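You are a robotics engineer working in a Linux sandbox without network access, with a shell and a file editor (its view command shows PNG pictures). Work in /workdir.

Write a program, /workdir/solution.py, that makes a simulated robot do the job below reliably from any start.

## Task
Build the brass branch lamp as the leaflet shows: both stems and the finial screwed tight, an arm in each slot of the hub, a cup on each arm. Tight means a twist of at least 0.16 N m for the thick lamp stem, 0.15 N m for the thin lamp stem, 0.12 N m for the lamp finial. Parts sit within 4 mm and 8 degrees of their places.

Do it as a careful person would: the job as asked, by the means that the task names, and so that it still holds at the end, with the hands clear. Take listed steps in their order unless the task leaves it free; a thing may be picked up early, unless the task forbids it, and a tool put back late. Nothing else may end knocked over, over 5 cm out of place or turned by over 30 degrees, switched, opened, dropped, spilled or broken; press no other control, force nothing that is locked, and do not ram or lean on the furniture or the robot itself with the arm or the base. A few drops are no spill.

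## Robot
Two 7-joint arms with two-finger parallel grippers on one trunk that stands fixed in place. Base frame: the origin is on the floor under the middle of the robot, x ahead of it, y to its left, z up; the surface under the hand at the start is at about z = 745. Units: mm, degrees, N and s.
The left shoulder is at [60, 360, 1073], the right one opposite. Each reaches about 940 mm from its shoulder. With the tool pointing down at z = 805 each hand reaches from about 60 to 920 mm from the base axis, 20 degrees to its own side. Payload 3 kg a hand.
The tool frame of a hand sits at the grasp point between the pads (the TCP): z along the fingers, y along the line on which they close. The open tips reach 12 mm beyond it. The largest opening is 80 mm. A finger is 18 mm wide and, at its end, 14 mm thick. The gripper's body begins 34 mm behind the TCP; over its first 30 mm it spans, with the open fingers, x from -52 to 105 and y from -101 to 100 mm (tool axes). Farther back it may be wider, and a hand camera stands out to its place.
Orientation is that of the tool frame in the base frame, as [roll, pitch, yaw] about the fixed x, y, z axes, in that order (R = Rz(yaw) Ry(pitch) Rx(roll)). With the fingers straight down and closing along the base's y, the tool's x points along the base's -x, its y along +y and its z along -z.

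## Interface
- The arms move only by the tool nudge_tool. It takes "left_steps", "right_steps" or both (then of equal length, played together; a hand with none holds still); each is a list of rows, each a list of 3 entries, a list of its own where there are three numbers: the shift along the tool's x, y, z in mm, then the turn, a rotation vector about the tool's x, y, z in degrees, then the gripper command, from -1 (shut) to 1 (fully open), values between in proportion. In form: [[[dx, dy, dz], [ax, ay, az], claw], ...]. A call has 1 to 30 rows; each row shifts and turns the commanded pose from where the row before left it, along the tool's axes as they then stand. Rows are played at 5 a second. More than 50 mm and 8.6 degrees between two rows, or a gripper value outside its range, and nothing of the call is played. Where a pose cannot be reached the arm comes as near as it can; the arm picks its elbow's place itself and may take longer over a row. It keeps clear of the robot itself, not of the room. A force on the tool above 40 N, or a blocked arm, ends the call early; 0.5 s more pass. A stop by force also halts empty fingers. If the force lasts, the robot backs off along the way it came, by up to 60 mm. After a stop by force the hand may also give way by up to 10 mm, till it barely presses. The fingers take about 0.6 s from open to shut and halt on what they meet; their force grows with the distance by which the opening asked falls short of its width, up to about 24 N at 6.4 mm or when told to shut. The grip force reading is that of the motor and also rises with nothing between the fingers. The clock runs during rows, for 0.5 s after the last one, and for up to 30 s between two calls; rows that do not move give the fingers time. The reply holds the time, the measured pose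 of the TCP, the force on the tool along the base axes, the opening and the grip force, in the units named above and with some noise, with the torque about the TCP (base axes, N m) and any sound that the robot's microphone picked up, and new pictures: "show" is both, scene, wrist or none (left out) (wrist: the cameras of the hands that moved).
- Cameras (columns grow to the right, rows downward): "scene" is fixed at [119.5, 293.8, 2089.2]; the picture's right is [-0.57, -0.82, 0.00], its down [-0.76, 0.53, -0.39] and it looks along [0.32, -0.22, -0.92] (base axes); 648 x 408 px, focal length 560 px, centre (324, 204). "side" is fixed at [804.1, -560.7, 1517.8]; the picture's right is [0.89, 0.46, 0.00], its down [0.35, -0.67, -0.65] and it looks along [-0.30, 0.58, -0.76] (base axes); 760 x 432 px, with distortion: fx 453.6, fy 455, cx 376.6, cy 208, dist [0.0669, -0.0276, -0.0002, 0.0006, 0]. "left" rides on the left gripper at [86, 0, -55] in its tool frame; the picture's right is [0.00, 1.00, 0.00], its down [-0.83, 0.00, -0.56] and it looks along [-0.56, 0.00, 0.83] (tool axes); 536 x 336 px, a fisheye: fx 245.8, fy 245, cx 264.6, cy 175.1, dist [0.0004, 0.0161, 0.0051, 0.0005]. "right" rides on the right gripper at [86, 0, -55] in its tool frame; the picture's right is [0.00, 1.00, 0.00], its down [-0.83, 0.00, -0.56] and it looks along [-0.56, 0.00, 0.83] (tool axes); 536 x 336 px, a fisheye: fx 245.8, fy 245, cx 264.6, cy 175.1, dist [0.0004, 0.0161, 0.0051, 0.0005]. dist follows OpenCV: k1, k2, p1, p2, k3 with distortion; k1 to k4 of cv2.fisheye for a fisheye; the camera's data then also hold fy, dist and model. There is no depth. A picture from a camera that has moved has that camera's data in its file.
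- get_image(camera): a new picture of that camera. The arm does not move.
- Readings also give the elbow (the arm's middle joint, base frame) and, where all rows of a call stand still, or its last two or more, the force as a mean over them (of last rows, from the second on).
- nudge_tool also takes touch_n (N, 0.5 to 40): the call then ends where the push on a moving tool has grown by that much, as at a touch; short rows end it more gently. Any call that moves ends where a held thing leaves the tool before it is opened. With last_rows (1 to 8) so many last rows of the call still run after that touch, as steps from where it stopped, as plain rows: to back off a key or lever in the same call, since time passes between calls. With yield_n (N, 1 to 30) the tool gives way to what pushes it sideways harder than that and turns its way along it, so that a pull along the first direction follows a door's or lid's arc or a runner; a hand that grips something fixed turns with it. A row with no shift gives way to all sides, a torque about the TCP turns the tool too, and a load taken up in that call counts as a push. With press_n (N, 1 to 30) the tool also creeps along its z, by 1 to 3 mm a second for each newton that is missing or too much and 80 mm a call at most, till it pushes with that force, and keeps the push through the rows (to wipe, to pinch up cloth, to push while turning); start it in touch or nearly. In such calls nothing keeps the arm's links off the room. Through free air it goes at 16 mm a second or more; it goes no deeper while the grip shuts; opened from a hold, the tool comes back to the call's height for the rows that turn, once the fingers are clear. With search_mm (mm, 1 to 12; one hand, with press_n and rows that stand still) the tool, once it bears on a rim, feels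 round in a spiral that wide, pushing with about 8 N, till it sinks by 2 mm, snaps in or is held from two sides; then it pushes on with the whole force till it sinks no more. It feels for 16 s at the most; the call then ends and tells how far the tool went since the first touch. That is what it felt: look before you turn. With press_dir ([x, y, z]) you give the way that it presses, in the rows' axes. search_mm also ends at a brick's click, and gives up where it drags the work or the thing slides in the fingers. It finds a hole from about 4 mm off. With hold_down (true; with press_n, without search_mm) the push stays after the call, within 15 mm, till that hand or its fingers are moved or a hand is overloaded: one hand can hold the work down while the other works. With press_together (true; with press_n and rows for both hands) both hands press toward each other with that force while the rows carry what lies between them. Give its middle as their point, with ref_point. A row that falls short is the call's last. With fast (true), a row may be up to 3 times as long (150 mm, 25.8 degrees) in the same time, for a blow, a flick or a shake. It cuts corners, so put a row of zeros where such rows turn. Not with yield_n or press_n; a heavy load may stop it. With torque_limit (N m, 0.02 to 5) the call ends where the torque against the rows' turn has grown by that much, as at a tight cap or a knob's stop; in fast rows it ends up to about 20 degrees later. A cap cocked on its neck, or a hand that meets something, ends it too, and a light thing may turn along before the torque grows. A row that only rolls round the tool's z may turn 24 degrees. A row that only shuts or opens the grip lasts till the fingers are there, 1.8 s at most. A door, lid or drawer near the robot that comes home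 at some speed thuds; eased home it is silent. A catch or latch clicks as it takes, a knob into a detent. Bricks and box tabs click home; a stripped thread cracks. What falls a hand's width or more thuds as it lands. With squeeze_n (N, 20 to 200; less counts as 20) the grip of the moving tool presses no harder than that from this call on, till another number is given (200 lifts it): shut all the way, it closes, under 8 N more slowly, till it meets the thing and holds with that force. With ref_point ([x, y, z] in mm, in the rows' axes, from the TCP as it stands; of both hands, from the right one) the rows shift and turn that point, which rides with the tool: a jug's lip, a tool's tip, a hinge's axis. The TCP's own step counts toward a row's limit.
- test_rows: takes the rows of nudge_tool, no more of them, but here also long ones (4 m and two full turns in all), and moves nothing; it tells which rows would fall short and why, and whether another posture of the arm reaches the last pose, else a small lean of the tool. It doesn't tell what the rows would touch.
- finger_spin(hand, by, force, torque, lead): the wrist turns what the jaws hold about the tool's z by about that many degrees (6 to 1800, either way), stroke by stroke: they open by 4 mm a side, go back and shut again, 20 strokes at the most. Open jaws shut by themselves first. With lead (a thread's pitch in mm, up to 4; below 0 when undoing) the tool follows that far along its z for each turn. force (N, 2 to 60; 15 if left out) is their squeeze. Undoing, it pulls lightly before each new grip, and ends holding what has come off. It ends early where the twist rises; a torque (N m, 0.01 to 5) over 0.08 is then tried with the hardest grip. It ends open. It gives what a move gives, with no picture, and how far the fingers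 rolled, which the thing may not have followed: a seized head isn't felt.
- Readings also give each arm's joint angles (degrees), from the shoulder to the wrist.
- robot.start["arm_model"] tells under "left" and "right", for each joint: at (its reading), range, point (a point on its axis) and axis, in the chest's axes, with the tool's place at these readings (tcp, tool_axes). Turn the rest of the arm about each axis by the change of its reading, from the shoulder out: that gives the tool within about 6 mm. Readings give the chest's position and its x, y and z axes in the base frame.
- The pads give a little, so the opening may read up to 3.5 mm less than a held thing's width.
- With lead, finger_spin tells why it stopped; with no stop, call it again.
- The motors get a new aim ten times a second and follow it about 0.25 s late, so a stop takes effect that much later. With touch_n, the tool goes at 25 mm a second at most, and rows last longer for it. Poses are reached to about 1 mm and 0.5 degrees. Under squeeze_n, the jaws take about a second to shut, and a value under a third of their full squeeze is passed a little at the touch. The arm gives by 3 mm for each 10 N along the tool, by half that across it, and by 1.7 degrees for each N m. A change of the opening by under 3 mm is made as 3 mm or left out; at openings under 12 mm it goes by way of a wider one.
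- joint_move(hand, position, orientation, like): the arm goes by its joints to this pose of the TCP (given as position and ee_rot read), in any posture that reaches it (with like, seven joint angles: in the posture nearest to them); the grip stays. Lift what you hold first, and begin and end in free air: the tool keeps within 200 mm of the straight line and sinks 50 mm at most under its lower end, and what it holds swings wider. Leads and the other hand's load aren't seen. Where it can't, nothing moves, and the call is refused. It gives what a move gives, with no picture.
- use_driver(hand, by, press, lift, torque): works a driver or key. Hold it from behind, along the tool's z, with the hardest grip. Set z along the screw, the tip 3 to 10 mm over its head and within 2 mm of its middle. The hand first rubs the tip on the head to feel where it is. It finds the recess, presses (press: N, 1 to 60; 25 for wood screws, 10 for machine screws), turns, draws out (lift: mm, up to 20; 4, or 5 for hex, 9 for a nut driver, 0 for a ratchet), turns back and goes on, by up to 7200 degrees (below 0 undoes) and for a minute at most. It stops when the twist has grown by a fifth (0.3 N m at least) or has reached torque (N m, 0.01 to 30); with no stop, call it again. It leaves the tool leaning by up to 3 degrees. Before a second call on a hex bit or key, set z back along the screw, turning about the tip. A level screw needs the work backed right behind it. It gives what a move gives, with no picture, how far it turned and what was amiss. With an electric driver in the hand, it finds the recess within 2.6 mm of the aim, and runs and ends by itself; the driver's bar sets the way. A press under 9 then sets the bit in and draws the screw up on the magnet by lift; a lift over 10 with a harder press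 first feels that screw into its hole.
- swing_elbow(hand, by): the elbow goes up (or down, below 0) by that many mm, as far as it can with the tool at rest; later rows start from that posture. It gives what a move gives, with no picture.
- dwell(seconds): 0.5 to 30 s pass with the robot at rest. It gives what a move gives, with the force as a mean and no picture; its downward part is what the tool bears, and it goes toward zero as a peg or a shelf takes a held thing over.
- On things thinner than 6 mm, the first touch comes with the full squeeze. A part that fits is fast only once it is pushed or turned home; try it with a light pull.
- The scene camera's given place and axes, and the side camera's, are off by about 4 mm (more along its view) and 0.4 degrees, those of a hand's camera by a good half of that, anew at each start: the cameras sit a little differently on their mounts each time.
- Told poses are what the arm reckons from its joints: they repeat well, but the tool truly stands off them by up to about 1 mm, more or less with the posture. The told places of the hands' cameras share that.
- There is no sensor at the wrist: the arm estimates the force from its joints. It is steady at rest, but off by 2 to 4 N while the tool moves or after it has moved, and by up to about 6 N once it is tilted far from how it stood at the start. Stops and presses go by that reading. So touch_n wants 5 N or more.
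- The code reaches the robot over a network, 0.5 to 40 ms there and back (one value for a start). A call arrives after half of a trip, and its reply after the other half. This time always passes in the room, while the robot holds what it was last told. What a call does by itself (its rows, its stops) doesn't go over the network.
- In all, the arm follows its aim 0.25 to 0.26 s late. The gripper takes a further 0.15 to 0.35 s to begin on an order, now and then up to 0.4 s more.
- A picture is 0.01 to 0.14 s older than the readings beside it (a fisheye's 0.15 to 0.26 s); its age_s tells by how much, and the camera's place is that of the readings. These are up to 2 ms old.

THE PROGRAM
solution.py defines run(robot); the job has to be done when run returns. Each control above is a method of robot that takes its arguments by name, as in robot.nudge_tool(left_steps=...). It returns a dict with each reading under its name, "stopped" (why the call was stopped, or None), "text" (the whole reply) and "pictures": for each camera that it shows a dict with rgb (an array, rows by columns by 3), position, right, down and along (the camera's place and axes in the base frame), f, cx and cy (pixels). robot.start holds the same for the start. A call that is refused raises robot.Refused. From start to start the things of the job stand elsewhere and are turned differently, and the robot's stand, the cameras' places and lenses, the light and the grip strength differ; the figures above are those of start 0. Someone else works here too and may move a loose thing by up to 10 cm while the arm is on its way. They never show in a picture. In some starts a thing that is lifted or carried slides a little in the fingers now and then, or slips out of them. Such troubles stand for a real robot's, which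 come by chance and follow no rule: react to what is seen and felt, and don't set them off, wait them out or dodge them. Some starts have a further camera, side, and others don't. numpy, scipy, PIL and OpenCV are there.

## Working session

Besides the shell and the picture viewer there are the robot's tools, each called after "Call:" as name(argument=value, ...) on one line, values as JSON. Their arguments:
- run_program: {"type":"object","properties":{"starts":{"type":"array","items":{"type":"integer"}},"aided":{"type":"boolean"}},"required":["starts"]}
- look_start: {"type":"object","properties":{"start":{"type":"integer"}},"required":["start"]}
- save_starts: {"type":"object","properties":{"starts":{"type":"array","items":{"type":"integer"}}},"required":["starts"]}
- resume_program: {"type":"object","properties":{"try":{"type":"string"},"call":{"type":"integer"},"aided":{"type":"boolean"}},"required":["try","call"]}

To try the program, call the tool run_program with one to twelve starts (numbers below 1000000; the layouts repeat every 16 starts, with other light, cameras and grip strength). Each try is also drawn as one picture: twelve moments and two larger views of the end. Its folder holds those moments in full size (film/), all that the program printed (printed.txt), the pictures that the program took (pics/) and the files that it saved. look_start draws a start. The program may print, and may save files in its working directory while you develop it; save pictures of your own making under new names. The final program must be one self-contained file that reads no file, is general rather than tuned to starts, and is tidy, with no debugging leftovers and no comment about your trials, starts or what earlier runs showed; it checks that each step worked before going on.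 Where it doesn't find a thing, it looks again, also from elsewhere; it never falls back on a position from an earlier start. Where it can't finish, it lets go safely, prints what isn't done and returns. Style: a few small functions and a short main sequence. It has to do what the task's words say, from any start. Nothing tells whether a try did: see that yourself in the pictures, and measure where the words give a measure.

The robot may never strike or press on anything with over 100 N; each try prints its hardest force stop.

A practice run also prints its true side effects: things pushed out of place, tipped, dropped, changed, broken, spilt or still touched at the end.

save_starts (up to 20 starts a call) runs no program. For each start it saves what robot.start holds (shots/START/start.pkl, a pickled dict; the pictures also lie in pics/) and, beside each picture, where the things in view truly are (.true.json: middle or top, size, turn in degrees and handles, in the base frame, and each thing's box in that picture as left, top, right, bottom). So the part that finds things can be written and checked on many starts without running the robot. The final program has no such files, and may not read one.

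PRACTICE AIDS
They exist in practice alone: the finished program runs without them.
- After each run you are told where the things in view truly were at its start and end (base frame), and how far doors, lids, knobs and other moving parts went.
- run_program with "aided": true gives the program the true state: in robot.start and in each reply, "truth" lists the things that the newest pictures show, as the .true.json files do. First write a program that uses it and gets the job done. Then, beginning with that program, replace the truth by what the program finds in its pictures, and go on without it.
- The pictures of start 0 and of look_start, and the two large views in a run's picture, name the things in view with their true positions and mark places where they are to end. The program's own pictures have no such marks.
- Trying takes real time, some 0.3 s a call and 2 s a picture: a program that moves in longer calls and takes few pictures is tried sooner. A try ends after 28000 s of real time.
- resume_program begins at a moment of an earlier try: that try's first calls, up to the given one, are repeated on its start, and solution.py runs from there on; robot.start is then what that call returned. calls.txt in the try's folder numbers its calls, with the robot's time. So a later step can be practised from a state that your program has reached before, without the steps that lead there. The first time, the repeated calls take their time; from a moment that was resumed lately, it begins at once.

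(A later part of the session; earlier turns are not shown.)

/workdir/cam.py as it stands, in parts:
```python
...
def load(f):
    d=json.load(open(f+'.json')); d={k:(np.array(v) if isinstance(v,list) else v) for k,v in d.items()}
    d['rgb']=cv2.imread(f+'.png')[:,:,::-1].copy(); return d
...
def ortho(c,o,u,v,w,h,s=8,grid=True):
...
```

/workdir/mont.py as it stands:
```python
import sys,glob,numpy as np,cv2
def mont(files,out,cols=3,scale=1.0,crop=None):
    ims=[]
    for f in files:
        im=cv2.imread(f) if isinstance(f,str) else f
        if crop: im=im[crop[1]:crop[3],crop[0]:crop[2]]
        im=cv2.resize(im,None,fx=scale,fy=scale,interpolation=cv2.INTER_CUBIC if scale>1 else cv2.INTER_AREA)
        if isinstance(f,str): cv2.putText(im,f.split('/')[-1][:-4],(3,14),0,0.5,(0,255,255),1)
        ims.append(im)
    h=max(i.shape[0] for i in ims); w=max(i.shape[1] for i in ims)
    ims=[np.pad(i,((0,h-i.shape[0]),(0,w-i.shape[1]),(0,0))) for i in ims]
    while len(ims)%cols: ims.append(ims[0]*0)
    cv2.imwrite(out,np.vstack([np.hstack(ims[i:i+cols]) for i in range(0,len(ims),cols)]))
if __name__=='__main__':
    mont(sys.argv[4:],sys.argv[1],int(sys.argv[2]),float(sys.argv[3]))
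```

Call:
resume_program(try="007_start11", call=21, aided=true)

```text
start 11: the program ran to its end; ended at 213 s after 57 calls; force stops 1, the hardest at 64 N; side effects: none; picture: runs/011_start11/film.png
truly, at the start (base frame, mm): slotted lamp hub middle [718.0, -152.0, 764.0], turned -67.0 degrees; lamp arm middle [513.0, 274.0, 756.0], turned 84.0 degrees; lamp arm middle [540.0, 214.0, 767.0], turned -133.0 degrees; lamp arm middle [518.0, 143.0, 756.0], turned -4.0 degrees; lamp arm middle [716.0, 227.0, 776.0], turned -90.0 degrees; lamp arm middle [771.0, 227.0, 776.0], turned -90.0 degrees; wick cup middle [523.0, -169.0, 766.0], turned 80.0 degrees; wick cup middle [654.0, -304.0, 766.0], turned -161.0 degrees; wick cup middle [762.0, -234.0, 766.0], turned -127.0 degrees; wick cup middle [567.0, -323.0, 766.0], turned 65.0 degrees; wick cup middle [752.0, -315.0, 766.0], turned 125.0 degrees; top dish middle [596.0, 366.0, 765.0], turned -111.0 degrees; thick lamp stem middle [571.0, -101.0, 798.0], turned -90.0 degrees; thin lamp stem middle [631.0, -161.0, 800.0], turned -90.0 degrees; lamp finial middle [612.0, -92.0, 765.0], turned 39.0 degrees; lamp foot middle [691.0, 29.0, 773.0], turned -90.0 degrees
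truly, at the end (base frame, mm): slotted lamp hub middle [718.0, -152.0, 764.0], turned -67.0 degrees; lamp arm middle [513.0, 274.0, 756.0], turned 84.0 degrees; lamp arm middle [540.0, 215.0, 767.0], turned -133.0 degrees; lamp arm middle [517.0, 143.0, 756.0], turned -4.0 degrees; lamp arm middle [716.0, 227.0, 776.0], turned -90.0 degrees; lamp arm middle [771.0, 227.0, 776.0], turned -90.0 degrees; wick cup middle [523.0, -169.0, 766.0], turned 80.0 degrees; wick cup middle [654.0, -304.0, 766.0], turned -161.0 degrees; wick cup middle [762.0, -234.0, 766.0], turned -127.0 degrees; wick cup middle [567.0, -323.0, 766.0], turned 65.0 degrees; wick cup middle [752.0, -315.0, 766.0], turned 125.0 degrees; top dish middle [596.0, 366.0, 765.0], turned -111.0 degrees; thick lamp stem middle [691.0, 29.0, 830.0], turned -113.0 degrees; thin lamp stem middle [620.0, -28.0, 765.0], turned -151.0 degrees; lamp finial middle [612.0, -92.0, 765.0], turned 39.0 degrees; lamp foot middle [691.0, 29.0, 773.0], turned -113.0 degrees
 -28, 765], -151, 90), ('finia', [612, -92, 765], 39, 92), ('foot', [691, 29, 773], -113, 0)]
grip r t 176.6 [647.4 -88.2 957.1] [-180.0, -0.3, 47.4] F [-1.2, 1.5, 0.3] [-0.12, -0.22, 0.17] w 36.0 0.0 
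twist r t 180.1 [647.  -88.4 956.9] [-179.6, 0.1, -32.8] F [-0.7, 1.8, 0.7] [-0.41, -0.21, -0.07] w 36.0 0.1 
grip r t 181.6 [647.8 -89.2 957.1] [-179.6, 0.1, -32.9] F [-1.2, 1.9, 0.6] [-0.49, -0.28, 0.04] w 0.0 28.7 
twist r t 184.9 [647.5 -89.6 956. ] [-179.9, -0.3, 46.7] F [-0.9, 1.8, 0.3] [-0.26, -0.25, -0.03] w 0.0 28.7 
   T [('hub', [718, -152, 764], -67, 0), ('top d', [596, 366, 765], -111, 0), ('thick', [691, 29, 830], -113, 0), ('thin ', [620, -28, 765], -151, 90), ('finia', [612, -92, 765], 39, 92), ('foot', [691, 29, 773], -113, 0)]
grip r t 186.5 [647.5 -88.9 955.9] [-179.8, -0.3, 47.3] F [-1.1, 1.9, 0.5] [-0.36, -0.22, 0.23] w 36.0 0.0 
twist r t 189.8 [647.3 -88.5 955.5] [-179.7, 0.1, -32.7] F [-1.5, 2.0, -0.4] [-0.27, -0.28, 0.05] w 36.0 0.1 
grip r t 191.5 [647.8 -88.9 955.7] [-179.7, 0.1, -32.9] F [-1.6, 1.7, 0.3] [-0.35, -0.24, -0.14] w 0.0 28.7 
twist r t 194.8 [647.5 -88.7 954.6] [180.0, -0.3, 46.7] F [-0.9, 1.4, 0.0] [-0.34, -0.27, 0.0] w 0.0 28.7 
   T [('hub', [718, -152, 764], -67, 0), ('top d', [596, 366, 765], -111, 0), ('thick', [691, 29, 830], -113, 0), ('thin ', [620, -28, 765], -151, 90), ('finia', [612, -92, 765], 39, 92), ('foot', [691, 29, 773], -113, 0)]
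grip r t 196.4 [647.8 -88.8 954.5] [-180.0, -0.4, 47.3] F [-1.1, 1.5, 0.3] [-0.3, -0.24, -0.02] w 36.0 0.0 
twist r t 199.7 [647.3 -88.7 954.8] [-179.7, 0.2, -32.5] F [-1.4, 1.7, -0.5] [-0.42, -0.53, 0.03] w 36.0 0.0 
grip r t 201.2 [648.  -89.3 954.7] [-179.7, 0.2, -33.0] F [-1.6, 2.2, 0.0] [-0.45, -0.29, 0.03] w 0.0 28.4 
twist r t 204.8 [647.7 -88.8 952.5] [-179.9, -0.3, 47.0] F [-1.6, 1.2, 0.1] [-0.3, -0.23, 0.05] w 0.0 28.8 
   T [('hub', [718, -152, 764], -67, 0), ('top d', [596, 366, 765], -111, 0), ('thick', [691, 29, 830], -113, 0), ('thin ', [620, -28, 765], -151, 90), ('finia', [612, -92, 765], 39, 92), ('foot', [691, 29, 773], -113, 0)]
grip r t 206.3 [647.6 -88.8 952.6] [-179.9, -0.3, 47.1] F [-1.7, 1.1, 0.2] [-0.31, -0.26, 0.05] w 36.0 0.2 
twist r t 209.7 [647.5 -89.1 952.6] [-179.7, 0.2, -32.5] F [-2.0, 1.7, 0.7] [-0.29, -0.35, 0.07] w 36.0 0.0 
grip r t 211.2 [647.4 -88.9 952.7] [-179.7, 0.2, -33.1] F [-1.9, 1.7, 0.2] [-0.28, -0.41, -0.01] w 0.0 28.5 
grip r t 212.7 [647.4 -88.9 952.7] [-179.7, 0.2, -33.1] F [-1.9, 1.8, 0.2] [-0.27, -0.38, 0.0] w 36.0 0.0
```

```bash
cd /workdir; head -32 runs/011_start11/printed.txt | cut -c1-260; cat runs/011_start11/calls.txt | sed -n 20,45p | tr '\n' ';'
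```

```text
grip r t 112.9 [689.5  30.8 847.1] [180.0, -0.1, -89.9] F [-0.7, 1.2, 2.6] [-0.34, -0.29, 0.04] w 33.3 37.2 
twist r t 116.6 [690.4  28.9 846.1] [-179.4, 0.1, 64.4] F [0.2, -4.2, 1.7] [0.03, 0.1, 0.2] w 33.3 37.3 
   T [('hub', [718, -152, 764], -67, 0), ('top d', [596, 366, 765], -111, 0), ('thick', [690, 29, 830], -113, 0), ('thin ', [631, -161, 800], -90, 0), ('finia', [612, -92, 765], 39, 92), ('foot', [690, 29, 773], -113, 0)]
grip r t 118.6 [690.5  28.8 846.1] [-179.4, 0.1, 64.4] F [-1.1, 0.2, 0.5] [-0.09, -0.29, 0.13] w 60.3 0.1 
SHORT [-1.8  2.1 -8.7]
STOP stopped in row 6 (right hand): the force on the tool passed its limit at 64 N (the readings are from after the stop); the commanded pose is now the me
grip r t 124.3 [ 717.7 -151.5  812.9] [-179.7, -0.1, 89.8] F [-1.1, 1.2, 1.0] [-0.35, -0.38, 0.11] w 0.0 25.6 
lift r t 125.5 [ 717.5 -152.   920.1] [-179.9, -0.2, 89.8] F [-0.8, 1.4, -0.8] [-0.19, -0.07, 0.03] w 0.0 25.1 
over r t 127.4 [689.   30.4 904.9] [-179.9, -0.2, 89.8] F [-0.8, 1.8, -0.1] [-0.61, -0.29, 0.27] w 0.0 25.1 
STOP stopped in row 7 (right hand): the force on the tool changed by as much as was asked; the commanded pose now lies on the row's line, as far along as t
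touch r t 129.5 [689.4  30.5 887.8] [-179.9, -0.2, 89.8] F [-1.3, 1.6, 1.2] [-0.36, -0.15, 0.2] w 0.0 25.5 
   T [('hub', [718, -152, 764], -67, 0), ('top d', [596, 366, 765], -111, 0), ('thick', [690, 29, 830], -113, 0), ('thin ', [631, -161, 800], -90, 0), ('finia', [612, -92, 765], 39, 92), ('foot', [690, 29, 773], -113, 0)]
search r t 146.6 [688.6  33.3 887.9] [179.9, 0.0, 88.9] F [-2.2, 3.3, 10.5] [-0.38, -0.18, -0.04] w 0.0 25.1 {'the right tool went since the first touch': [-0.9, 3.0, 0.0]}
grip r t 149.0 [688.5  33.  887.8] [179.9, 0.1, 88.9] F [-0.9, 1.2, 0.9] [-0.35, -0.3, -0.1] w 79.8 0.0 
SHORT [-0.6 -1.5 -3.9]
   T [('hub', [718, -152, 764], -67, 0), ('top d', [596, 366, 765], -111, 0), ('thick', [691, 29, 830], -113, 0), ('thin ', [631, -161, 800], -90, 0), ('finia', [612, -92, 765], 39, 92), ('foot', [691, 29, 773], -113, 0)]
grip r t 154.3 [ 631.3 -161.4  820.7] [179.8, 0.0, 88.0] F [0.7, 2.2, 1.7] [-0.44, -0.06, 0.16] w 21.2 36.8 
lift r t 155.6 [ 631.3 -161.1  969.8] [-179.9, 0.0, 87.9] F [-1.3, 1.2, -1.7] [-0.26, -0.3, -0.01] w 21.2 37.1 
SHORT [ -44.4 -143.5    6.5]
over r t 157.6 [ 645.1 -112.9  966.5] [-179.8, 0.0, 44.6] F [-2.0, 1.0, -1.2] [-0.27, -0.42, 0.07] w 21.2 36.8 
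SHORT [ -41.2 -119.9   24. ]
touch r t 164.2 [648.3 -89.3 959. ] [-179.6, -0.2, 47.1] F [-1.5, 2.1, -1.8] [-0.5, -0.38, -0.13] w 21.2 36.7 
   T [('hub', [718, -152, 764], -67, 0), ('top d', [596, 366, 765], -111, 0), ('thick', [691, 29, 830], -113, 0), ('thin ', [649, -89, 939], -131, 1), ('finia', [612, -92, 765], 39, 92), ('foot', [691, 29, 773], -113, 0)]
twist r t 165.2 [648.  -88.6 958.7] [-179.7, -0.2, 47.1] F [-1.6, 1.8, -2.0] [-0.38, -0.16, 0.09] w 21.2 37.0 
   T [('hub', [718, -152, 764], -67, 0), ('top d', [596, 366, 765], -111, 0), ('thick', [691, 29, 830], -113, 0), ('thin ', [648, -88, 938], -131, 1), ('finia', [612, -92, 765], 39, 92), ('foot', [691, 29, 773], -113, 0)]
grip r t 166.7 [647.9 -88.6 958.7] [-179.7, -0.2, 47.1] F [-1.6, 1.6, 0.2] [-0.49, -0.12, 0.04] w 36.2 0.0 {'heard': 'thud'}
twist r t 170.0 [647.  -88.7 958.3] [-179.8, 0.3, -32.4] F [-1.6, 0.7, 1.0] [-0.2, -0.34, -0.12] w 36.2 0.0 
grip r t 171.7 [647.  -88.7 958.3] [-179.8, 0.3, -33.1] F [-1.3, 0.6, 0.9] [-0.18, -0.31, -0.04] w 0.0 27.4 
twist r t 175.1 [647.2 -88.2 957.6] [179.9, -0.3, 46.8] F [-1.3, 2.3, 0.1] [-0.23, -0.19, 0.12] w 0.0 27.3 
   T [('hub', [718, -152, 764], -67, 0), ('top d', [596, 366, 765], -111, 0), ('thick', [691, 29, 830], -113, 0), ('thin ', [620, -28, 765], -151, 90), ('finia', [612, -92, 765], 39, 92), ('foot', [691, 29, 773], -113, 0)]
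grip r t 176.6 [647.4 -88.2 957.1] [-180.0, -0.3, 47.4] F [-1.2, 1.5, 0.3] [-0.12, -0.22, 0.17] w 36.0 0.0 
twist r t 180.1 [647.  -88.4 956.9] [-179.6, 0.1, -32.8] F [-0.7, 1.8, 0.7] [-0.41, -0.21, -0.07] w 36.0 0.1 
20 107.1 s finger_spin;21 107.1 s get_image;22 111.4 s nudge_tool;23 112.9 s nudge_tool;24 116.6 s nudge_tool;25 116.6 s get_image;26 118.6 s nudge_tool;27 119.5 s nudge_tool;28 121.0 s nudge_tool;29 122.6 s nudge_tool;30 124.3 s nudge_tool;31 125.5 s nudge_tool;32 127.4 s nudge_tool;33 127.4 s get_image;34 127.4 s get_image;35 129.5 s nudge_tool;36 129.5 s get_image;37 146.6 s nudge_tool;38 146.6 s get_image;39 149.0 s nudge_tool;40 149.9 s nudge_tool;41 149.9 s get_image;42 151.4 s nudge_tool;43 152.8 s nudge_tool;44 154.3 s nudge_tool;45 155.6 s nudge_tool;
```

View /workdir/runs/011_start11/film.png

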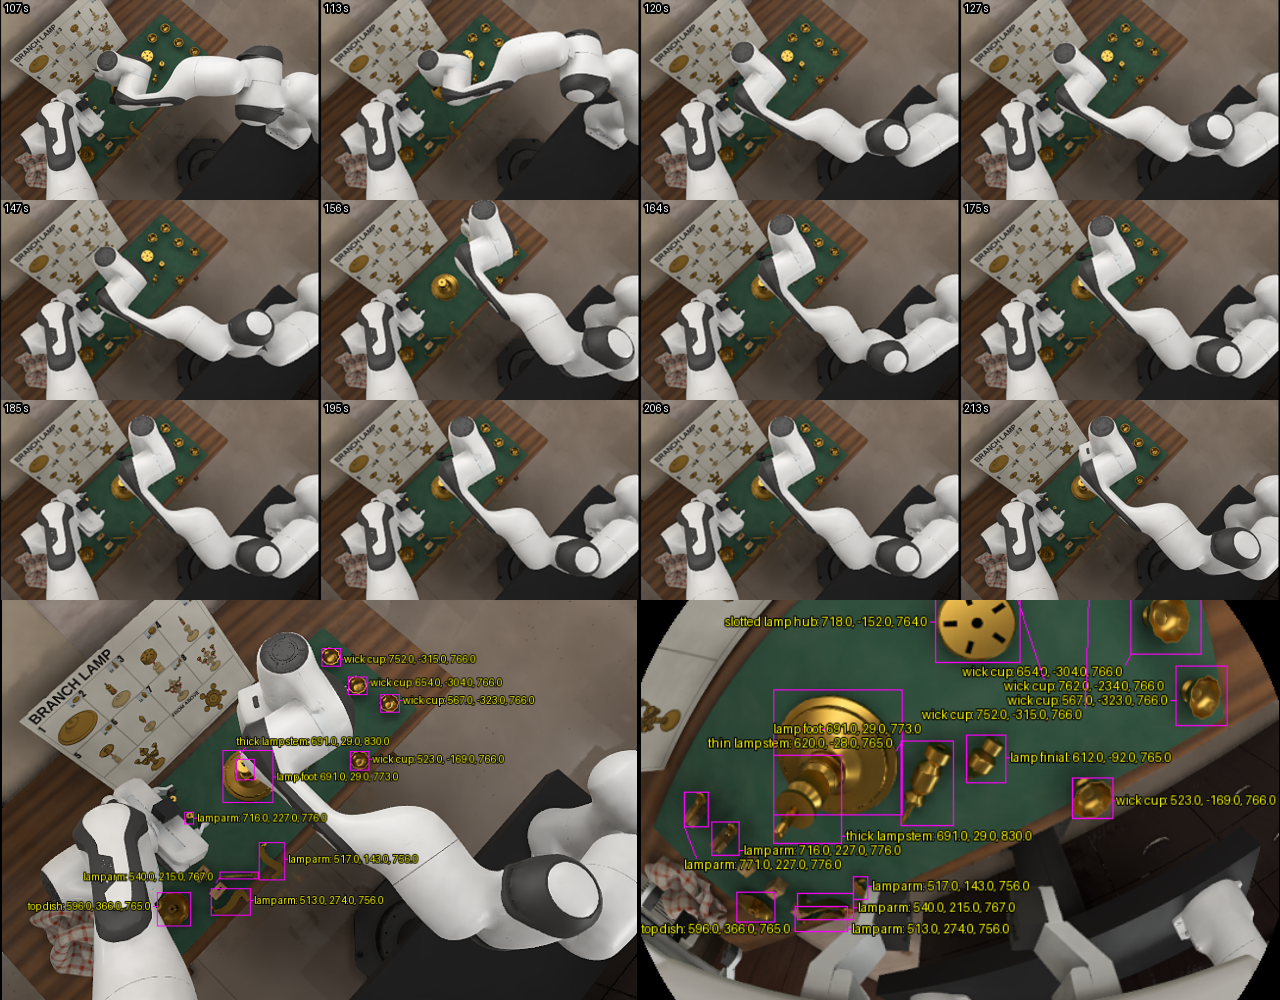

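```bash
cd /workdir && python3 -c "
import pickle,numpy as np
s=pickle.load(open('shots/0/start.pkl','rb'))
print(s.keys())
import pprint; pprint.pprint(s['arm_model'],width=200,compact=True)
"; grep -n "joint_move" runs/*/solution.py | head; cat runs/004_start14/calls.txt | tr '\n' ';'; cat runs/005_start14/calls.txt | tr '\n' ';' | cut -c1-600
```

```text
dict_keys(['stopped', 'text', 't', 'left_position', 'left_ee_rot', 'left_force', 'left_wrist_torque', 'left_grip_width', 'left_grasp_force', 'left_joint angles', 'left_elbow', 'right_position', 'right_ee_rot', 'right_force', 'right_wrist_torque', 'right_grip_width', 'right_grasp_force', 'right_joint angles', 'right_elbow', 'chest position', 'chest axes', 'pictures', 'arm_model'])
{'left': {'at': [20.1, -0.45, 5.07, 130.27, 0.04, 50.17, 25.13],
          'axis': [[0.0, 0.0, -1.0], [0.3436, 0.9391, 0.0], [0.0074, -0.0027, -1.0], [0.4253, 0.9051, 0.0007], [-0.6953, 0.3262, 0.6404], [0.4248, 0.9053, 0.0001], [-0.0001, -0.0001, 1.0]],
          'point': [[60.0, 360.0, 0.0], [60.0, 360.0, 0.0], [57.6, 360.9, 316.0], [132.3, 325.8, 316.6], [447.1, 178.0, 134.1], [447.1, 178.0, 134.1], [526.8, 140.6, 27.1]],
          'range': [[-164.0, 164.0], [-99.0, 99.0], [-164.0, 164.0], [6.0, 174.0], [-164.0, 164.0], [-33.0, 179.0], [-209.0, 119.0]],
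          'slides': [False, False, False, False, False, False, False],
          'tcp': [526.8, 140.6, -72.9],
          'tool_axes': [[-1.0, 0.0002, -0.0001], [0.0002, 1.0, 0.0001], [0.0001, 0.0001, -1.0]]},
 'right': {'at': [9.4, -5.61, 5.34, 136.83, 0.7, 48.83, 14.21],
           'axis': [[0.0, 0.0, 1.0], [-0.1633, 0.9866, 0.0], [-0.0965, -0.016, 0.9952], [-0.254, 0.9672, -0.0091], [0.7288, 0.1852, -0.6592], [-0.2462, 0.9692, 0.0001], [-0.0012, -0.0002, -1.0]],
           'point': [[60.0, -360.0, 0.0], [60.0, -360.0, 0.0], [29.5, -365.0, 314.5], [108.9, -344.1, 322.5], [441.2, -258.6, 131.4], [441.2, -258.6, 131.4], [526.4, -237.0, 24.3]],
           'range': [[-164.0, 164.0], [-99.0, 99.0], [-164.0, 164.0], [6.0, 174.0], [-164.0, 164.0], [-33.0, 179.0], [-209.0, 119.0]],
           'slides': [False, False, False, False, False, False, False],
           'tcp': [526.3, -237.0, -75.7],
           'tool_axes': [[-1.0, -0.0007, 0.0012], [-0.0007, 1.0, -0.0002], [-0.0012, -0.0002, -1.0]]}}
runs/004_start14/solution.py:67:      L.last=robot.joint_move(hand="left",position=[560,150,950],orientation=Rot.from_matrix(Rm).as_euler("xyz",degrees=True).tolist()); print(L.last["text"]); L.go([560,150,950],Rm,g=-1)
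1 1.1 s nudge_tool;2 3.2 s nudge_tool;3 4.6 s nudge_tool;4 5.3 s nudge_tool;5 6.0 s nudge_tool;6 7.0 s dwell;7 8.1 s dwell;8 9.1 s dwell;9 9.8 s nudge_tool;10 10.4 s nudge_tool;11 11.2 s nudge_tool;12 11.9 s nudge_tool;13 12.6 s nudge_tool;14 13.3 s nudge_tool;15 14.0 s nudge_tool;16 14.7 s nudge_tool;17 15.4 s nudge_tool;18 16.1 s nudge_tool;19 16.8 s nudge_tool;20 17.5 s nudge_tool;21 18.2 s nudge_tool;22 18.9 s nudge_tool;23 19.6 s nudge_tool;24 20.3 s nudge_tool;25 21.0 s nudge_tool;26 21.7 s nudge_tool;27 22.4 s nudge_tool;28 23.1 s nudge_tool;29 23.8 s nudge_tool;30 24.5 s nudge_tool;31 25.2 s nudge_tool;32 25.9 s nudge_tool;33 26.9 s dwell;34 27.9 s dwell;35 28.9 s dwell;36 31.9 s nudge_tool;37 35.0 s nudge_tool;38 35.0 s get_image;39 37.9 s nudge_tool;40 37.9 s get_image;41 40.0 s nudge_tool;42 40.0 s get_image;43 42.1 s nudge_tool;44 44.6 s nudge_tool;45 47.7 s nudge_tool;46 52.2 s joint_move;47 53.4 s nudge_tool;48 54.7 s nudge_tool;49 59.5 s nudge_tool;50 60.6 s nudge_tool;51 61.3 s nudge_tool;52 66.1 s nudge_tool;53 67.2 s nudge_tool;54 67.9 s nudge_tool;55 72.7 s nudge_tool;56 73.8 s nudge_tool;57 74.5 s nudge_tool;58 78.9 s nudge_tool;59 78.9 s get_image;60 79.8 s nudge_tool;61 80.5 s nudge_tool;62 84.7 s nudge_tool;63 85.6 s nudge_tool;64 86.3 s nudge_tool;65 90.6 s nudge_tool;66 92.2 s nudge_tool;67 93.7 s nudge_tool;68 98.5 s nudge_tool;69 99.6 s nudge_tool;70 100.3 s nudge_tool;71 105.1 s nudge_tool;72 106.4 s nudge_tool;73 108.0 s nudge_tool;74 113.2 s nudge_tool;75 115.0 s nudge_tool;76 116.3 s nudge_tool;77 121.5 s nudge_tool;78 122.6 s nudge_tool;1 1.3 s nudge_tool;2 2.4 s nudge_tool;3 3.1 s nudge_tool;4 3.8 s nudge_tool;5 4.5 s nudge_tool;6 5.2 s nudge_tool;7 6.0 s nudge_tool;8 6.7 s nudge_tool;9 7.3 s nudge_tool;10 8.1 s nudge_tool;11 8.8 s nudge_tool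;12 9.5 s nudge_tool;13 10.2 s nudge_tool;14 10.9 s nudge_tool;15 11.6 s nudge_tool;16 12.3 s nudge_tool;17 13.0 s nudge_tool;18 13.7 s nudge_tool;19 14.4 s nudge_tool;20 15.1 s nudge_tool;21 15.8 s nudge_tool;22 16.5 s nudge_tool;23 17.2 s nudge_tool;24 17.9 s nudge_tool;25 18.6 s nudge_tool;26 19.3 s nudge_tool;27 20.0 s nudge_tool;28 20.7 s nudge_tool;29 21.4 s nudge_tool;30 22.1 s nu
```

```bash
cd /workdir && ls runs/004_start14/pics | grep png | tr '\n' ' '; python3 mont.py v/a.png 2 1.5 runs/004_start14/pics/038_*.png runs/004_start14/pics/040_*.png runs/004_start14/pics/042_*.png runs/004_start14/pics/059_*.png; sed -n 50,80p runs/004_start14/solution.py | cut -c1-220
```

```text
000_left.png 000_right.png 000_scene.png 000_side.png 044_left.png 047_left.png 049_left.png 072_side.png     for d in [0.3]*4+[-0.3]*4:
        R.play([[[d,0,0],[0,0,0],1]]); rd(R,'x%+.1f'%d)
    for i in range(3):
        R.last=robot.dwell(seconds=0.5); rd(R,'dwell')
    print(R.last['text'])
    # view right hand from left camera
    R.go([560,-100,950],rot(Z,90)@DOWN)
    Rm=rot(Z,-90)@DOWN@rot(Y,-56)
    L.go(np.array([560,200,1020])-Rm@[86,0,-55],Rm); L.pic()
    R.go([560,-100,950],DOWN); L.pic()
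    R.go([560,-100,950],rot(Z,-60)@DOWN); L.pic()
    R.go([560,-100,950],DOWN)
    R.go([560,-360,1000],DOWN)
    # probe the left hand's back on the foot's stud (start 14: 591,79)
    L.go([560,200,1000],DOWN)
    Rm=rot(Z,-30)@rot(Z,180)@DOWN@rot(Y,90)
    for side in (1,):
      L.last=robot.joint_move(hand="left",position=[560,150,950],orientation=Rot.from_matrix(Rm).as_euler("xyz",degrees=True).tolist()); print(L.last["text"]); L.go([560,150,950],Rm,g=-1)
      for (y,z) in [(0,-20),(0,-30),(0,-38),(0,-45),(0,-60),(0,-75),(0,-90),(0,-110),(50,-50),(-50,-50)]:
        p=np.array([591,79,930])-Rm@[0,y,z]
        L.go(p,Rm)
        L.go(p-[0,0,125],Rm,touch_n=6,mm=5); print('probe',y,z,L.p[2]-794, L.last[L.n+'_wrist_torque'])
        if z==-45: robot.get_image(camera='side')
        L.go(p,Rm)[ WARN:0@0.007] global loadsave.cpp:275 findDecoder imread_('runs/004_start14/pics/038_*.png'): can't open/read file: check file path/integrity
Traceback (most recent call last):
  File "/workdir/mont.py", line 15, in <module>
    mont(sys.argv[4:],sys.argv[1],int(sys.argv[2]),float(sys.argv[3]))
    ~~~~^^^^^^^^^^^^^^^^^^^^^^^^^^^^^^^^^^^^^^^^^^^^^^^^^^^^^^^^^^^^^^
  File "/workdir/mont.py", line 7, in mont
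    im=cv2.resize(im,None,fx=scale,fy=scale,interpolation=cv2.INTER_CUBIC if scale>1 else cv2.INTER_AREA)
cv2.error: OpenCV(4.12.0) /io/opencv/modules/imgproc/src/resize.cpp:4208: error: (-215:Assertion failed) !ssize.empty() in function 'resize'
```

View /workdir/v/a.png

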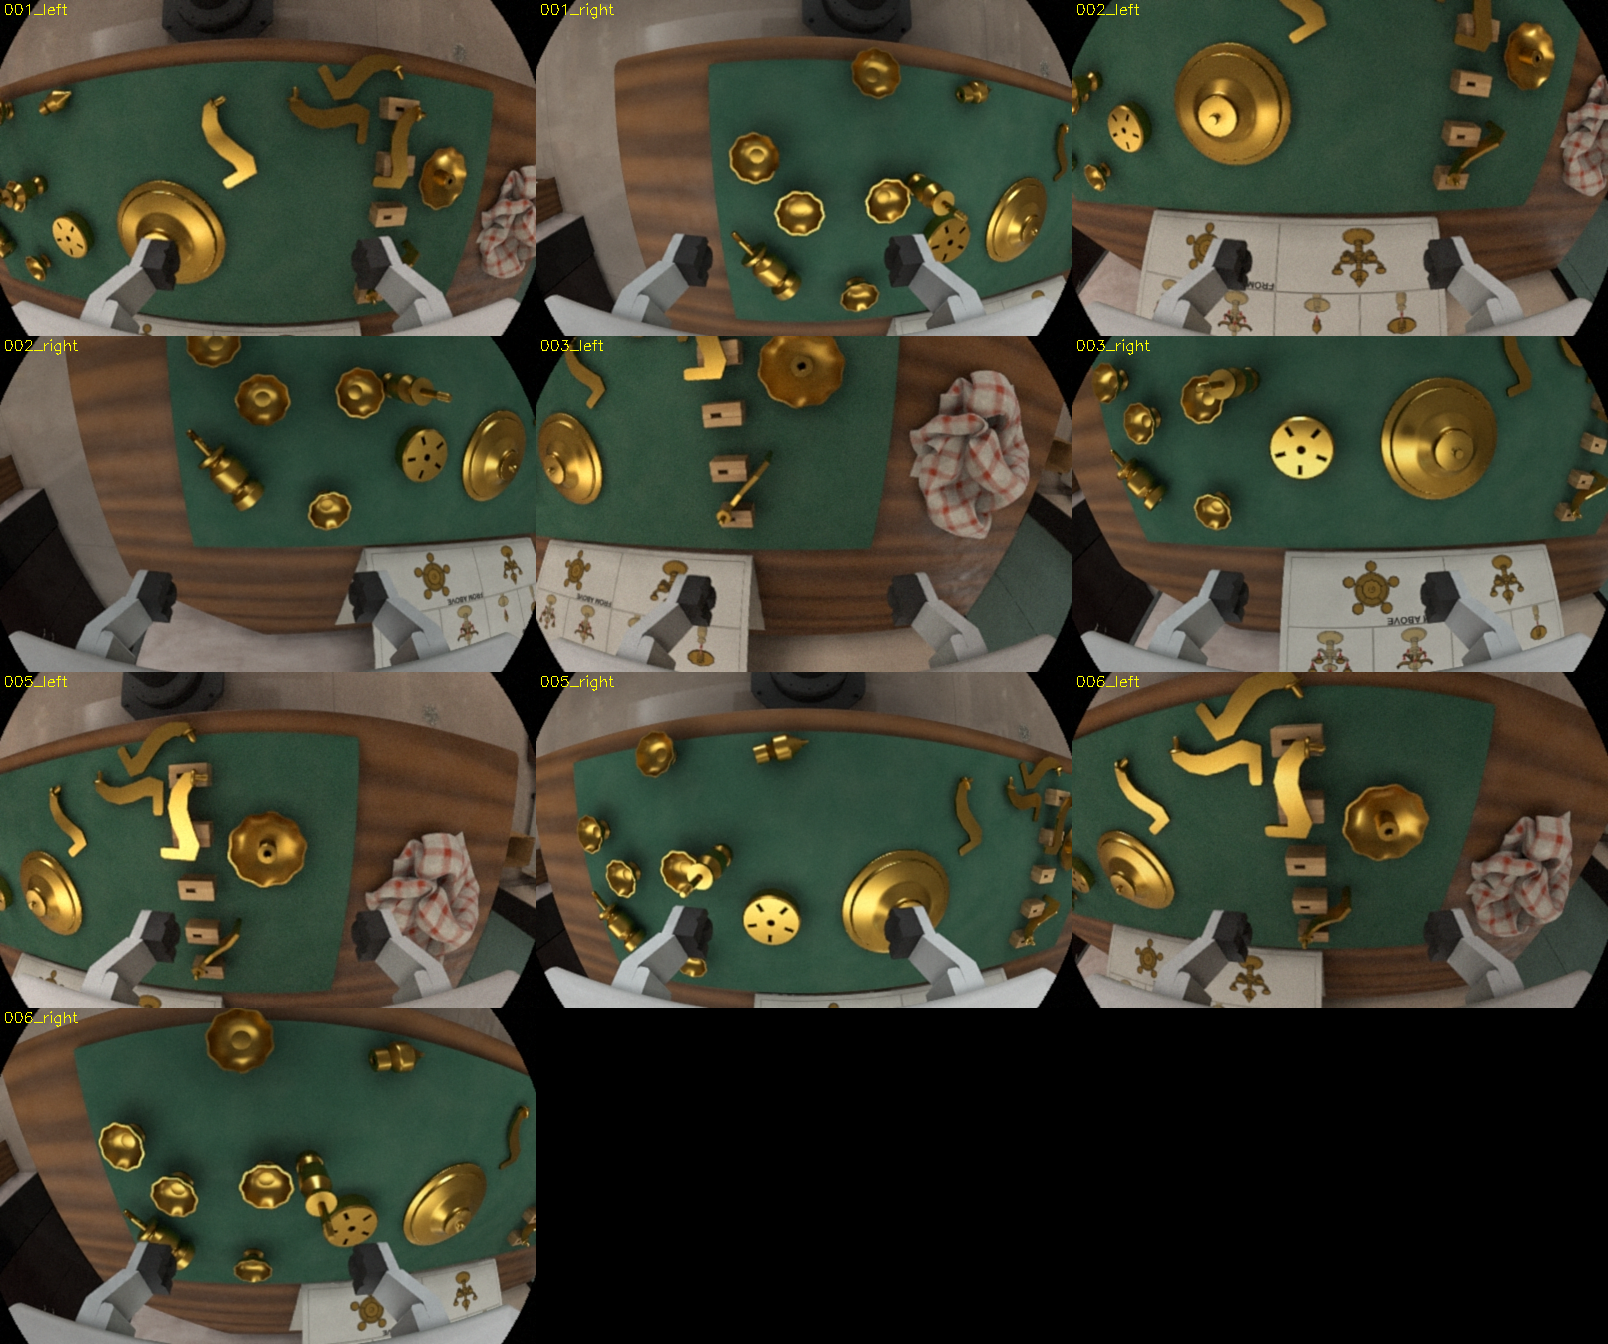

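```bash
cd /workdir && cat > t1.py <<'EOF'
from cam import *
from mont import mont
a=ortho(load('runs/004_start14/pics/044_left'),[560,-100,1030],[1,0,0],[0,0,1],130,110,s=3)
b=ortho(load('runs/004_start14/pics/047_left'),[560,-100,1030],[1,0,0],[0,0,1],130,110,s=3)
mont([a,b],'v/a.png',2)
EOF
python3 t1.py
```

```text
(no output)
```

View /workdir/v/a.png

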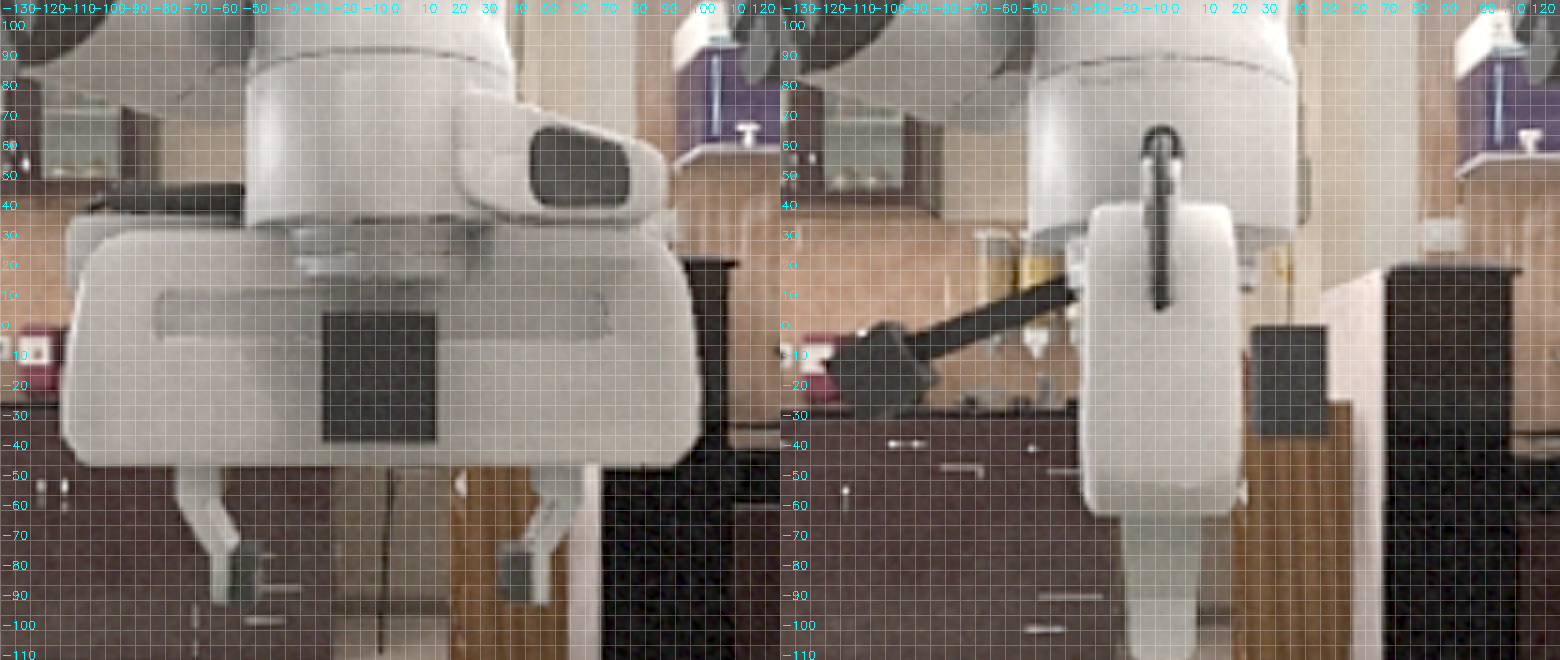

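```bash
mkdir -p /workdir/src && cd /workdir
cat > src/a_geom.py <<'EOF'
"""Builds the brass branch lamp in the leaflet's order.

Poses are 4 x 4 matrices in the base frame; lengths are in mm and angles in degrees.
"""
import time
import warnings

import cv2
import numpy as np
from scipy.spatial.transform import Rotation

X, Y, Z = np.eye(3)


# ---------------------------------------------------------------- poses

def pose(rotation=np.eye(3), position=(0, 0, 0)):
    rotation, position = np.asarray(rotation, float), np.asarray(position, float)
    out = np.zeros(np.broadcast_shapes(rotation.shape[:-2], position.shape[:-1]) + (4, 4))
    out[..., :3, :3], out[..., :3, 3], out[..., 3, 3] = rotation, position, 1
    return out


def shift(x=0, y=0, z=0):
    return pose(position=np.stack(np.broadcast_arrays(x, y, z), -1))


def turn(axis, angle=1):
    vector = np.multiply.outer(angle, axis)
    matrices = Rotation.from_rotvec(vector.reshape(-1, 3), degrees=True).as_matrix()
    return pose(matrices.reshape(vector.shape + (3,)))


def inverse(frame):
    return np.linalg.inv(frame)


def apply(frame, points):
    return np.asarray(points) @ np.swapaxes(frame[..., :3, :3], -1, -2) + frame[..., None, :3, 3]


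def rotation_vector(frame):
    return Rotation.from_matrix(frame[..., :3, :3]).as_rotvec(degrees=True)


def norm(vectors):
    return np.linalg.norm(vectors, axis=-1)


def gap(a, b):
    """The distance and the angle between two poses."""
    return norm(a[..., :3, 3] - b[..., :3, 3]), norm(rotation_vector(inverse(a) @ b))


def line(a, b, step=45, angle=8):
    """Poses from a, left out, straight to b."""
    count = int(np.ceil(max(np.divide(gap(a, b), (step, angle)).max(), 1)))
    share = np.arange(1, count + 1) / count
    path = a @ turn(rotation_vector(inverse(a) @ b), share)
    path[:, :3, 3] += np.outer(share, b[:3, 3] - a[:3, 3])
    return path


DOWN = turn(Y, 180)
EOF
cat > src/c_kin.py <<'EOF'


# ---------------------------------------------------------------- arms

class Chain:
    """The kinematics of one arm."""

    def __init__(self, start, name):
        model = start["arm_model"][name]
        chest = pose(np.transpose(start["chest axes"]), start["chest position"])
        axes = np.array(model["axis"]) @ chest[:3, :3].T
        self.axes = axes / norm(axes)[:, None]
        self.points = apply(chest, model["point"])
        self.cross = np.cross(np.eye(3), self.axes[:, None])
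        self.at = np.array(model["at"])
        self.low, self.high = np.transpose(model["range"])
        axes = Rotation.from_matrix(np.transpose(model["tool_axes"])).as_matrix()
        self.tool = chest @ pose(axes, model["tcp"])

    def forward(self, joints):
        """The tool's poses, and the points and axes of the joints, for rows of joint angles."""
        angle = np.radians(joints - self.at)[..., None, None]
        turns = np.eye(3) + np.sin(angle) * self.cross + (1 - np.cos(angle)) * (self.cross @ self.cross)
        moves = pose(turns, self.points - (turns @ self.points[..., None])[..., 0])
        for i in range(1, 7):
            moves[:, i] = moves[:, i - 1] @ moves[:, i]
        points = apply(moves, self.points[:, None])[:, :, 0]
        return moves[:, 6] @ self.tool, points, (moves[..., :3, :3] @ self.axes[..., None])[..., 0]

    def solve(self, goals, seeds, rounds=20, margin=10):
        """Joint angles near the seeds for the tool's poses, and whether they reach these."""
        joints = np.array(np.broadcast_to(seeds, (len(goals), 7)), float)
        for i in range(rounds):
            tool, points, axes = self.forward(joints)
            error = np.hstack([(goals - tool)[:, :3, 3] / 300,
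                               np.radians(rotation_vector(goals @ np.swapaxes(tool, 1, 2)))])
            slope = np.concatenate([np.cross(axes, tool[:, None, :3, 3] - points) / 300, axes], 2)
            across = np.swapaxes(slope, 1, 2)
            pull = -np.radians(joints) * [0, 0, 0.4, 0, 0, 0, 0] * (i < rounds - 5)
            wanted = error[..., None] - across @ pull[..., None]
            step = pull + (slope @ np.linalg.solve(across @ slope + 2e-3 * np.eye(6), wanted))[..., 0]
            joints += np.degrees(step) / np.maximum(1, np.abs(step).max(1, keepdims=True) / 0.6)
            joints[:, :6] = np.clip(joints[:, :6], self.low[:6] + margin, self.high[:6] - margin)
        middle = (self.low[6] + self.high[6]) / 2
        joints[:, 6] = middle + (joints[:, 6] - middle + 180) % 360 - 180
        return joints, (norm(error) < 0.003) & (np.abs(joints[:, 6] - middle) < self.high[6] - middle - margin)
EOF
cat > t2.py <<'EOF'
exec(open('src/a_geom.py').read()+open('src/c_kin.py').read())
import pickle
np.set_printoptions(precision=1,suppress=True,linewidth=160)
s=pickle.load(open('shots/11/start.pkl','rb'))
R=Chain(s,'right'); L=Chain(s,'left')
print(R.forward(np.array([[32.7, 49.5, -1.1, 76.6, 0.6, 54.0, 91.6]]))[0][0], L.forward(np.array([[-3.3, 30.7, 10.3, 104.9, 58.7, 56.6, -123.9]]))[0][0])
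th=np.arange(0,360,30)
for foot in ([691,129],[591,-21]):
  for nm,c in (('R',R),('L',L)):
    G=shift(*foot,871)@turn(Z,th)@shift(59)@turn(Y,35)@turn(Z,180)@DOWN
    t=time.time(); q,ok=c.solve(G,c.at); print(foot,nm,time.time()-t)
    for a,b,o in zip(th,q,ok):
        if o: print('  ',a,b)
EOF
python3 t2.py
```

```text
[[ -0.5   0.9   0.  689.2]
 [  0.9   0.5  -0.   30.2]
 [ -0.   -0.   -1.  848.7]
 [  0.    0.    0.    1. ]] [[ -0.    1.    0.  691.2]
 [  0.6   0.   -0.8 177. ]
 [ -0.8   0.   -0.6 921.6]
 [  0.    0.    0.    1. ]]
[691, 129] R 0.0048940181732177734
   210 [36.1 63.8  1.  44.9  5.9 86.8 -4. ]
   240 [ 30.6  60.8   0.9  52.1  19.3  81.3 -38.8]
   270 [ 25.3  74.    0.8  31.1  33.   91.  -65.9]
[691, 129] L 0.004485130310058594
   60 [  -3.4   59.7    2.6   71.1   66.1   95.6 -116.4]
   90 [  -0.    39.8    2.2   99.4   67.5   68.6 -108. ]
   120 [  7.6  29.    1.9 112.7  61.2  46.1 -84.8]
   150 [ 15.3  25.2   1.5 117.5  35.   33.9 -39.3]
   180 [ 20.8  28.    0.4 110.2   5.7  44.6  13.5]
   210 [ 27.3  35.1   0.1  96.8 -14.9  60.4  55.3]
   240 [ 32.2  52.9  -0.2  66.6 -22.6  90.   80. ]
[591, -21] R 0.004424571990966797
   120 [ 44.3  53.    1.7  67.2 -23.5  96.9  92.2]
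   150 [ 39.   35.2   2.1  95.9 -13.2  69.9  66.9]
   180 [ 34.6  29.3   1.4 105.8  -1.4  61.6  25. ]
   210 [ 30.3  24.1   0.7 115.6  10.3  49.4 -16.7]
   240 [ 26.4  21.8   0.2 121.9  34.   38.1 -65.7]
   270 [  19.7   27.4   -0.   114.2   52.8   51.5 -105.3]
   300 [  13.7   38.6   -0.4  100.2   61.9   72.7 -129.8]
   330 [  11.3   62.2   -0.2   64.9   59.3  104.8 -134.9]
[591, -21] L 0.004441738128662109
   60 [  12.2   46.     3.    91.5   64.7   81.4 -118.4]
   90 [  18.2   31.2    2.7  110.6   63.9   56.4 -101.5]
   120 [ 27.3  23.6   2.5 120.8  51.7  34.4 -68.6]
   150 [ 33.6  22.6   1.6 121.7  17.4  30.9 -11.3]
   180 [ 38.9  27.2   0.7 111.1  -4.8  46.2  38.2]
   210 [ 45.2  36.5   0.3  94.7 -20.8  65.5  76.7]
   240 [ 48.9  57.5  -0.1  59.4 -25.4  97.7  96.8]
```

```bash
cd /workdir && cat > dev_hand.py <<'EOF'

np.set_printoptions(precision=1,suppress=True,linewidth=170)
warnings.simplefilter('ignore')
LOG=open('log.txt','w')
def log(*a): print(*a,file=LOG,flush=True)
class Hand:
    def __init__(s,robot,name):
        s.r=robot; s.n=name
        import pickle
        st=robot.start if 'arm_model' in robot.start else pickle.loads(MODEL)
        s.chain=Chain(st,name); s.read(robot.start); s.aim=s.pose; s.g=s.w/40-1 if robot.start[name+'_grasp_force']<5 else -1
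    def read(s,r):
        s.last=r; s.pose=pose(Rotation.from_euler('xyz',r[s.n+'_ee_rot'],degrees=True).as_matrix(),r[s.n+'_position']); s.q=np.array(r[s.n+'_joint angles']); s.w=r[s.n+'_grip_width']
    def say(s,tag=''):
        l=s.last; log(tag,s.n[0],'t',l['t'],s.pose[:3,3],l[s.n+'_ee_rot'],'F',l[s.n+'_force'],l[s.n+'_wrist_torque'],'w',s.w,l[s.n+'_grasp_force'],'q',s.q.round(),l.get('heard',''),(l['stopped'] or '')[:90])
    def play(s,path,wait=0,tag='',**k):
        rows=[]
        for T in path:
            d=inverse(s.aim)@T; rows.append([d[:3,3].tolist(),rotation_vector(d).tolist(),s.g]); s.aim=T
        rows+=[[[0,0,0],[0,0,0],s.g]]*wait
        k.setdefault('show','none')
        for i in range(0,len(rows),30):
            s.read(s.r.nudge_tool(**{s.n+'_steps':rows[i:i+30]},**k))
            if s.last['stopped']: s.aim=s.pose; break
        if 'press_n' in k: s.aim=s.pose
        g=gap(s.pose,s.aim)
        s.say(tag+(' SHORT %.0f %.0f'%g if g[0]>2 or g[1]>2 else ''))
        if g[0]>10: s.aim=s.pose
    def go(s,T,step=45,angle=8,**k): s.play(line(s.aim,T,step,angle),**k)
    def up(s,d,**k): s.go(shift(z=d)@s.aim,**k)
    def ik(s,T):
        q,ok=s.chain.solve(T[None],s.q)
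        if not ok[0]: q,ok=s.chain.solve(T[None],s.chain.at)
        if not ok[0]: log('NO IK',T[:3,3],q)
        return q[0]
    def travel(s,T,fast=False,**k):
        q=s.ik(T); k3=3 if fast else 1
        fine=s.chain.forward(np.linspace(s.q,q,30))[0]; d,a=gap(fine[:-1],fine[1:]); n=int(np.ceil(max(d.max()/44,a.max()/7.6)*29/k3))
        path=s.chain.forward(np.linspace(s.q,q,n+1)[1:])[0]; path[-1]=T
        s.play(path,tag='travel%d'%n,**(dict(fast=True) if fast else {}),**k); log('    planned',q.round())
    def grip(s,w,**k): s.g=w/40-1; s.play([],wait=1,tag='grip',**k)
    def twist(s,deg,lead=0,**k):
        n=int(np.ceil(abs(deg)/22)); f=np.arange(1,n+1)/n
        s.play(s.aim@turn(Z,deg*f)@shift(z=lead*deg*f/360),tag='twist',**k)
    def pic(s,cam=None): return s.r.get_image(camera=cam or s.n)
def tru(r,names=('foot','stem','hub','dish','finial')):
    log('   T',[(t['name'].replace('lamp ','').replace('slotted ','')[:5],[int(x) for x in t['centre']],int(t['yaw']),t['tilt']) for t in r.get('truth',[]) if any(n in t['name'] for n in names) and (t['centre'][2]>770)])
def down(x,y,z,yaw=0): return shift(x,y,z)@turn(Z,yaw)@DOWN
EOF
cat > exp.py <<'EOF'
def screw(R,L,n,w):
    for i in range(n):
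        if i or abs(R.q[6]+195)>5:
            R.grip(w); R.twist(-195-R.q[6]); R.grip(0)
        R.twist(290,lead=1.5); tru(L.pic())
    R.grip(w)
def run(robot):
    L=Hand(robot,'left'); R=Hand(robot,'right')
    ax=(691,29)
    L.travel(shift(691,260,930)@turn(Z,-90)@DOWN@turn(Y,-45)@shift(-86,0,55))
    R.travel(down(571,-101,900,30)); R.grip(50); R.go(down(571,-101,813,30),step=25); R.grip(0); R.up(60)
    R.travel(down(*ax,873,215)); R.go(down(*ax,840,215),step=4,touch_n=5)
    R.twist(290,lead=1.5); tru(L.pic()); screw(R,L,3,46)
    R.up(70); R.g=1; R.travel(down(718,-152,900,0)); R.go(down(718,-152,768,0),step=25); R.grip(0); R.up(150)
    R.travel(down(*ax,905,0),wait=1); L.pic(); R.pic()
    R.go(down(*ax,860,0),step=4,touch_n=5); tru(L.pic())
    R.grip(80); R.up(70); tru(L.pic())
    R.g=0; R.travel(down(631,-161,920,30)); R.go(down(631,-161,821,30),step=25); R.grip(0); R.up(150)
    R.travel(down(*ax,960,215),wait=1); L.pic(); R.pic()
    R.go(down(*ax,935,215),step=2,touch_n=5); tru(L.pic())
    R.grip(36); tru(L.pic()); R.play([],wait=4); tru(L.pic()); R.grip(0)
    R.twist(290,lead=1.5); tru(L.pic()); screw(R,L,3,36)
EOF
cat src/a_geom.py src/c_kin.py dev_hand.py exp.py > solution.py
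```

```text
(no output)
```

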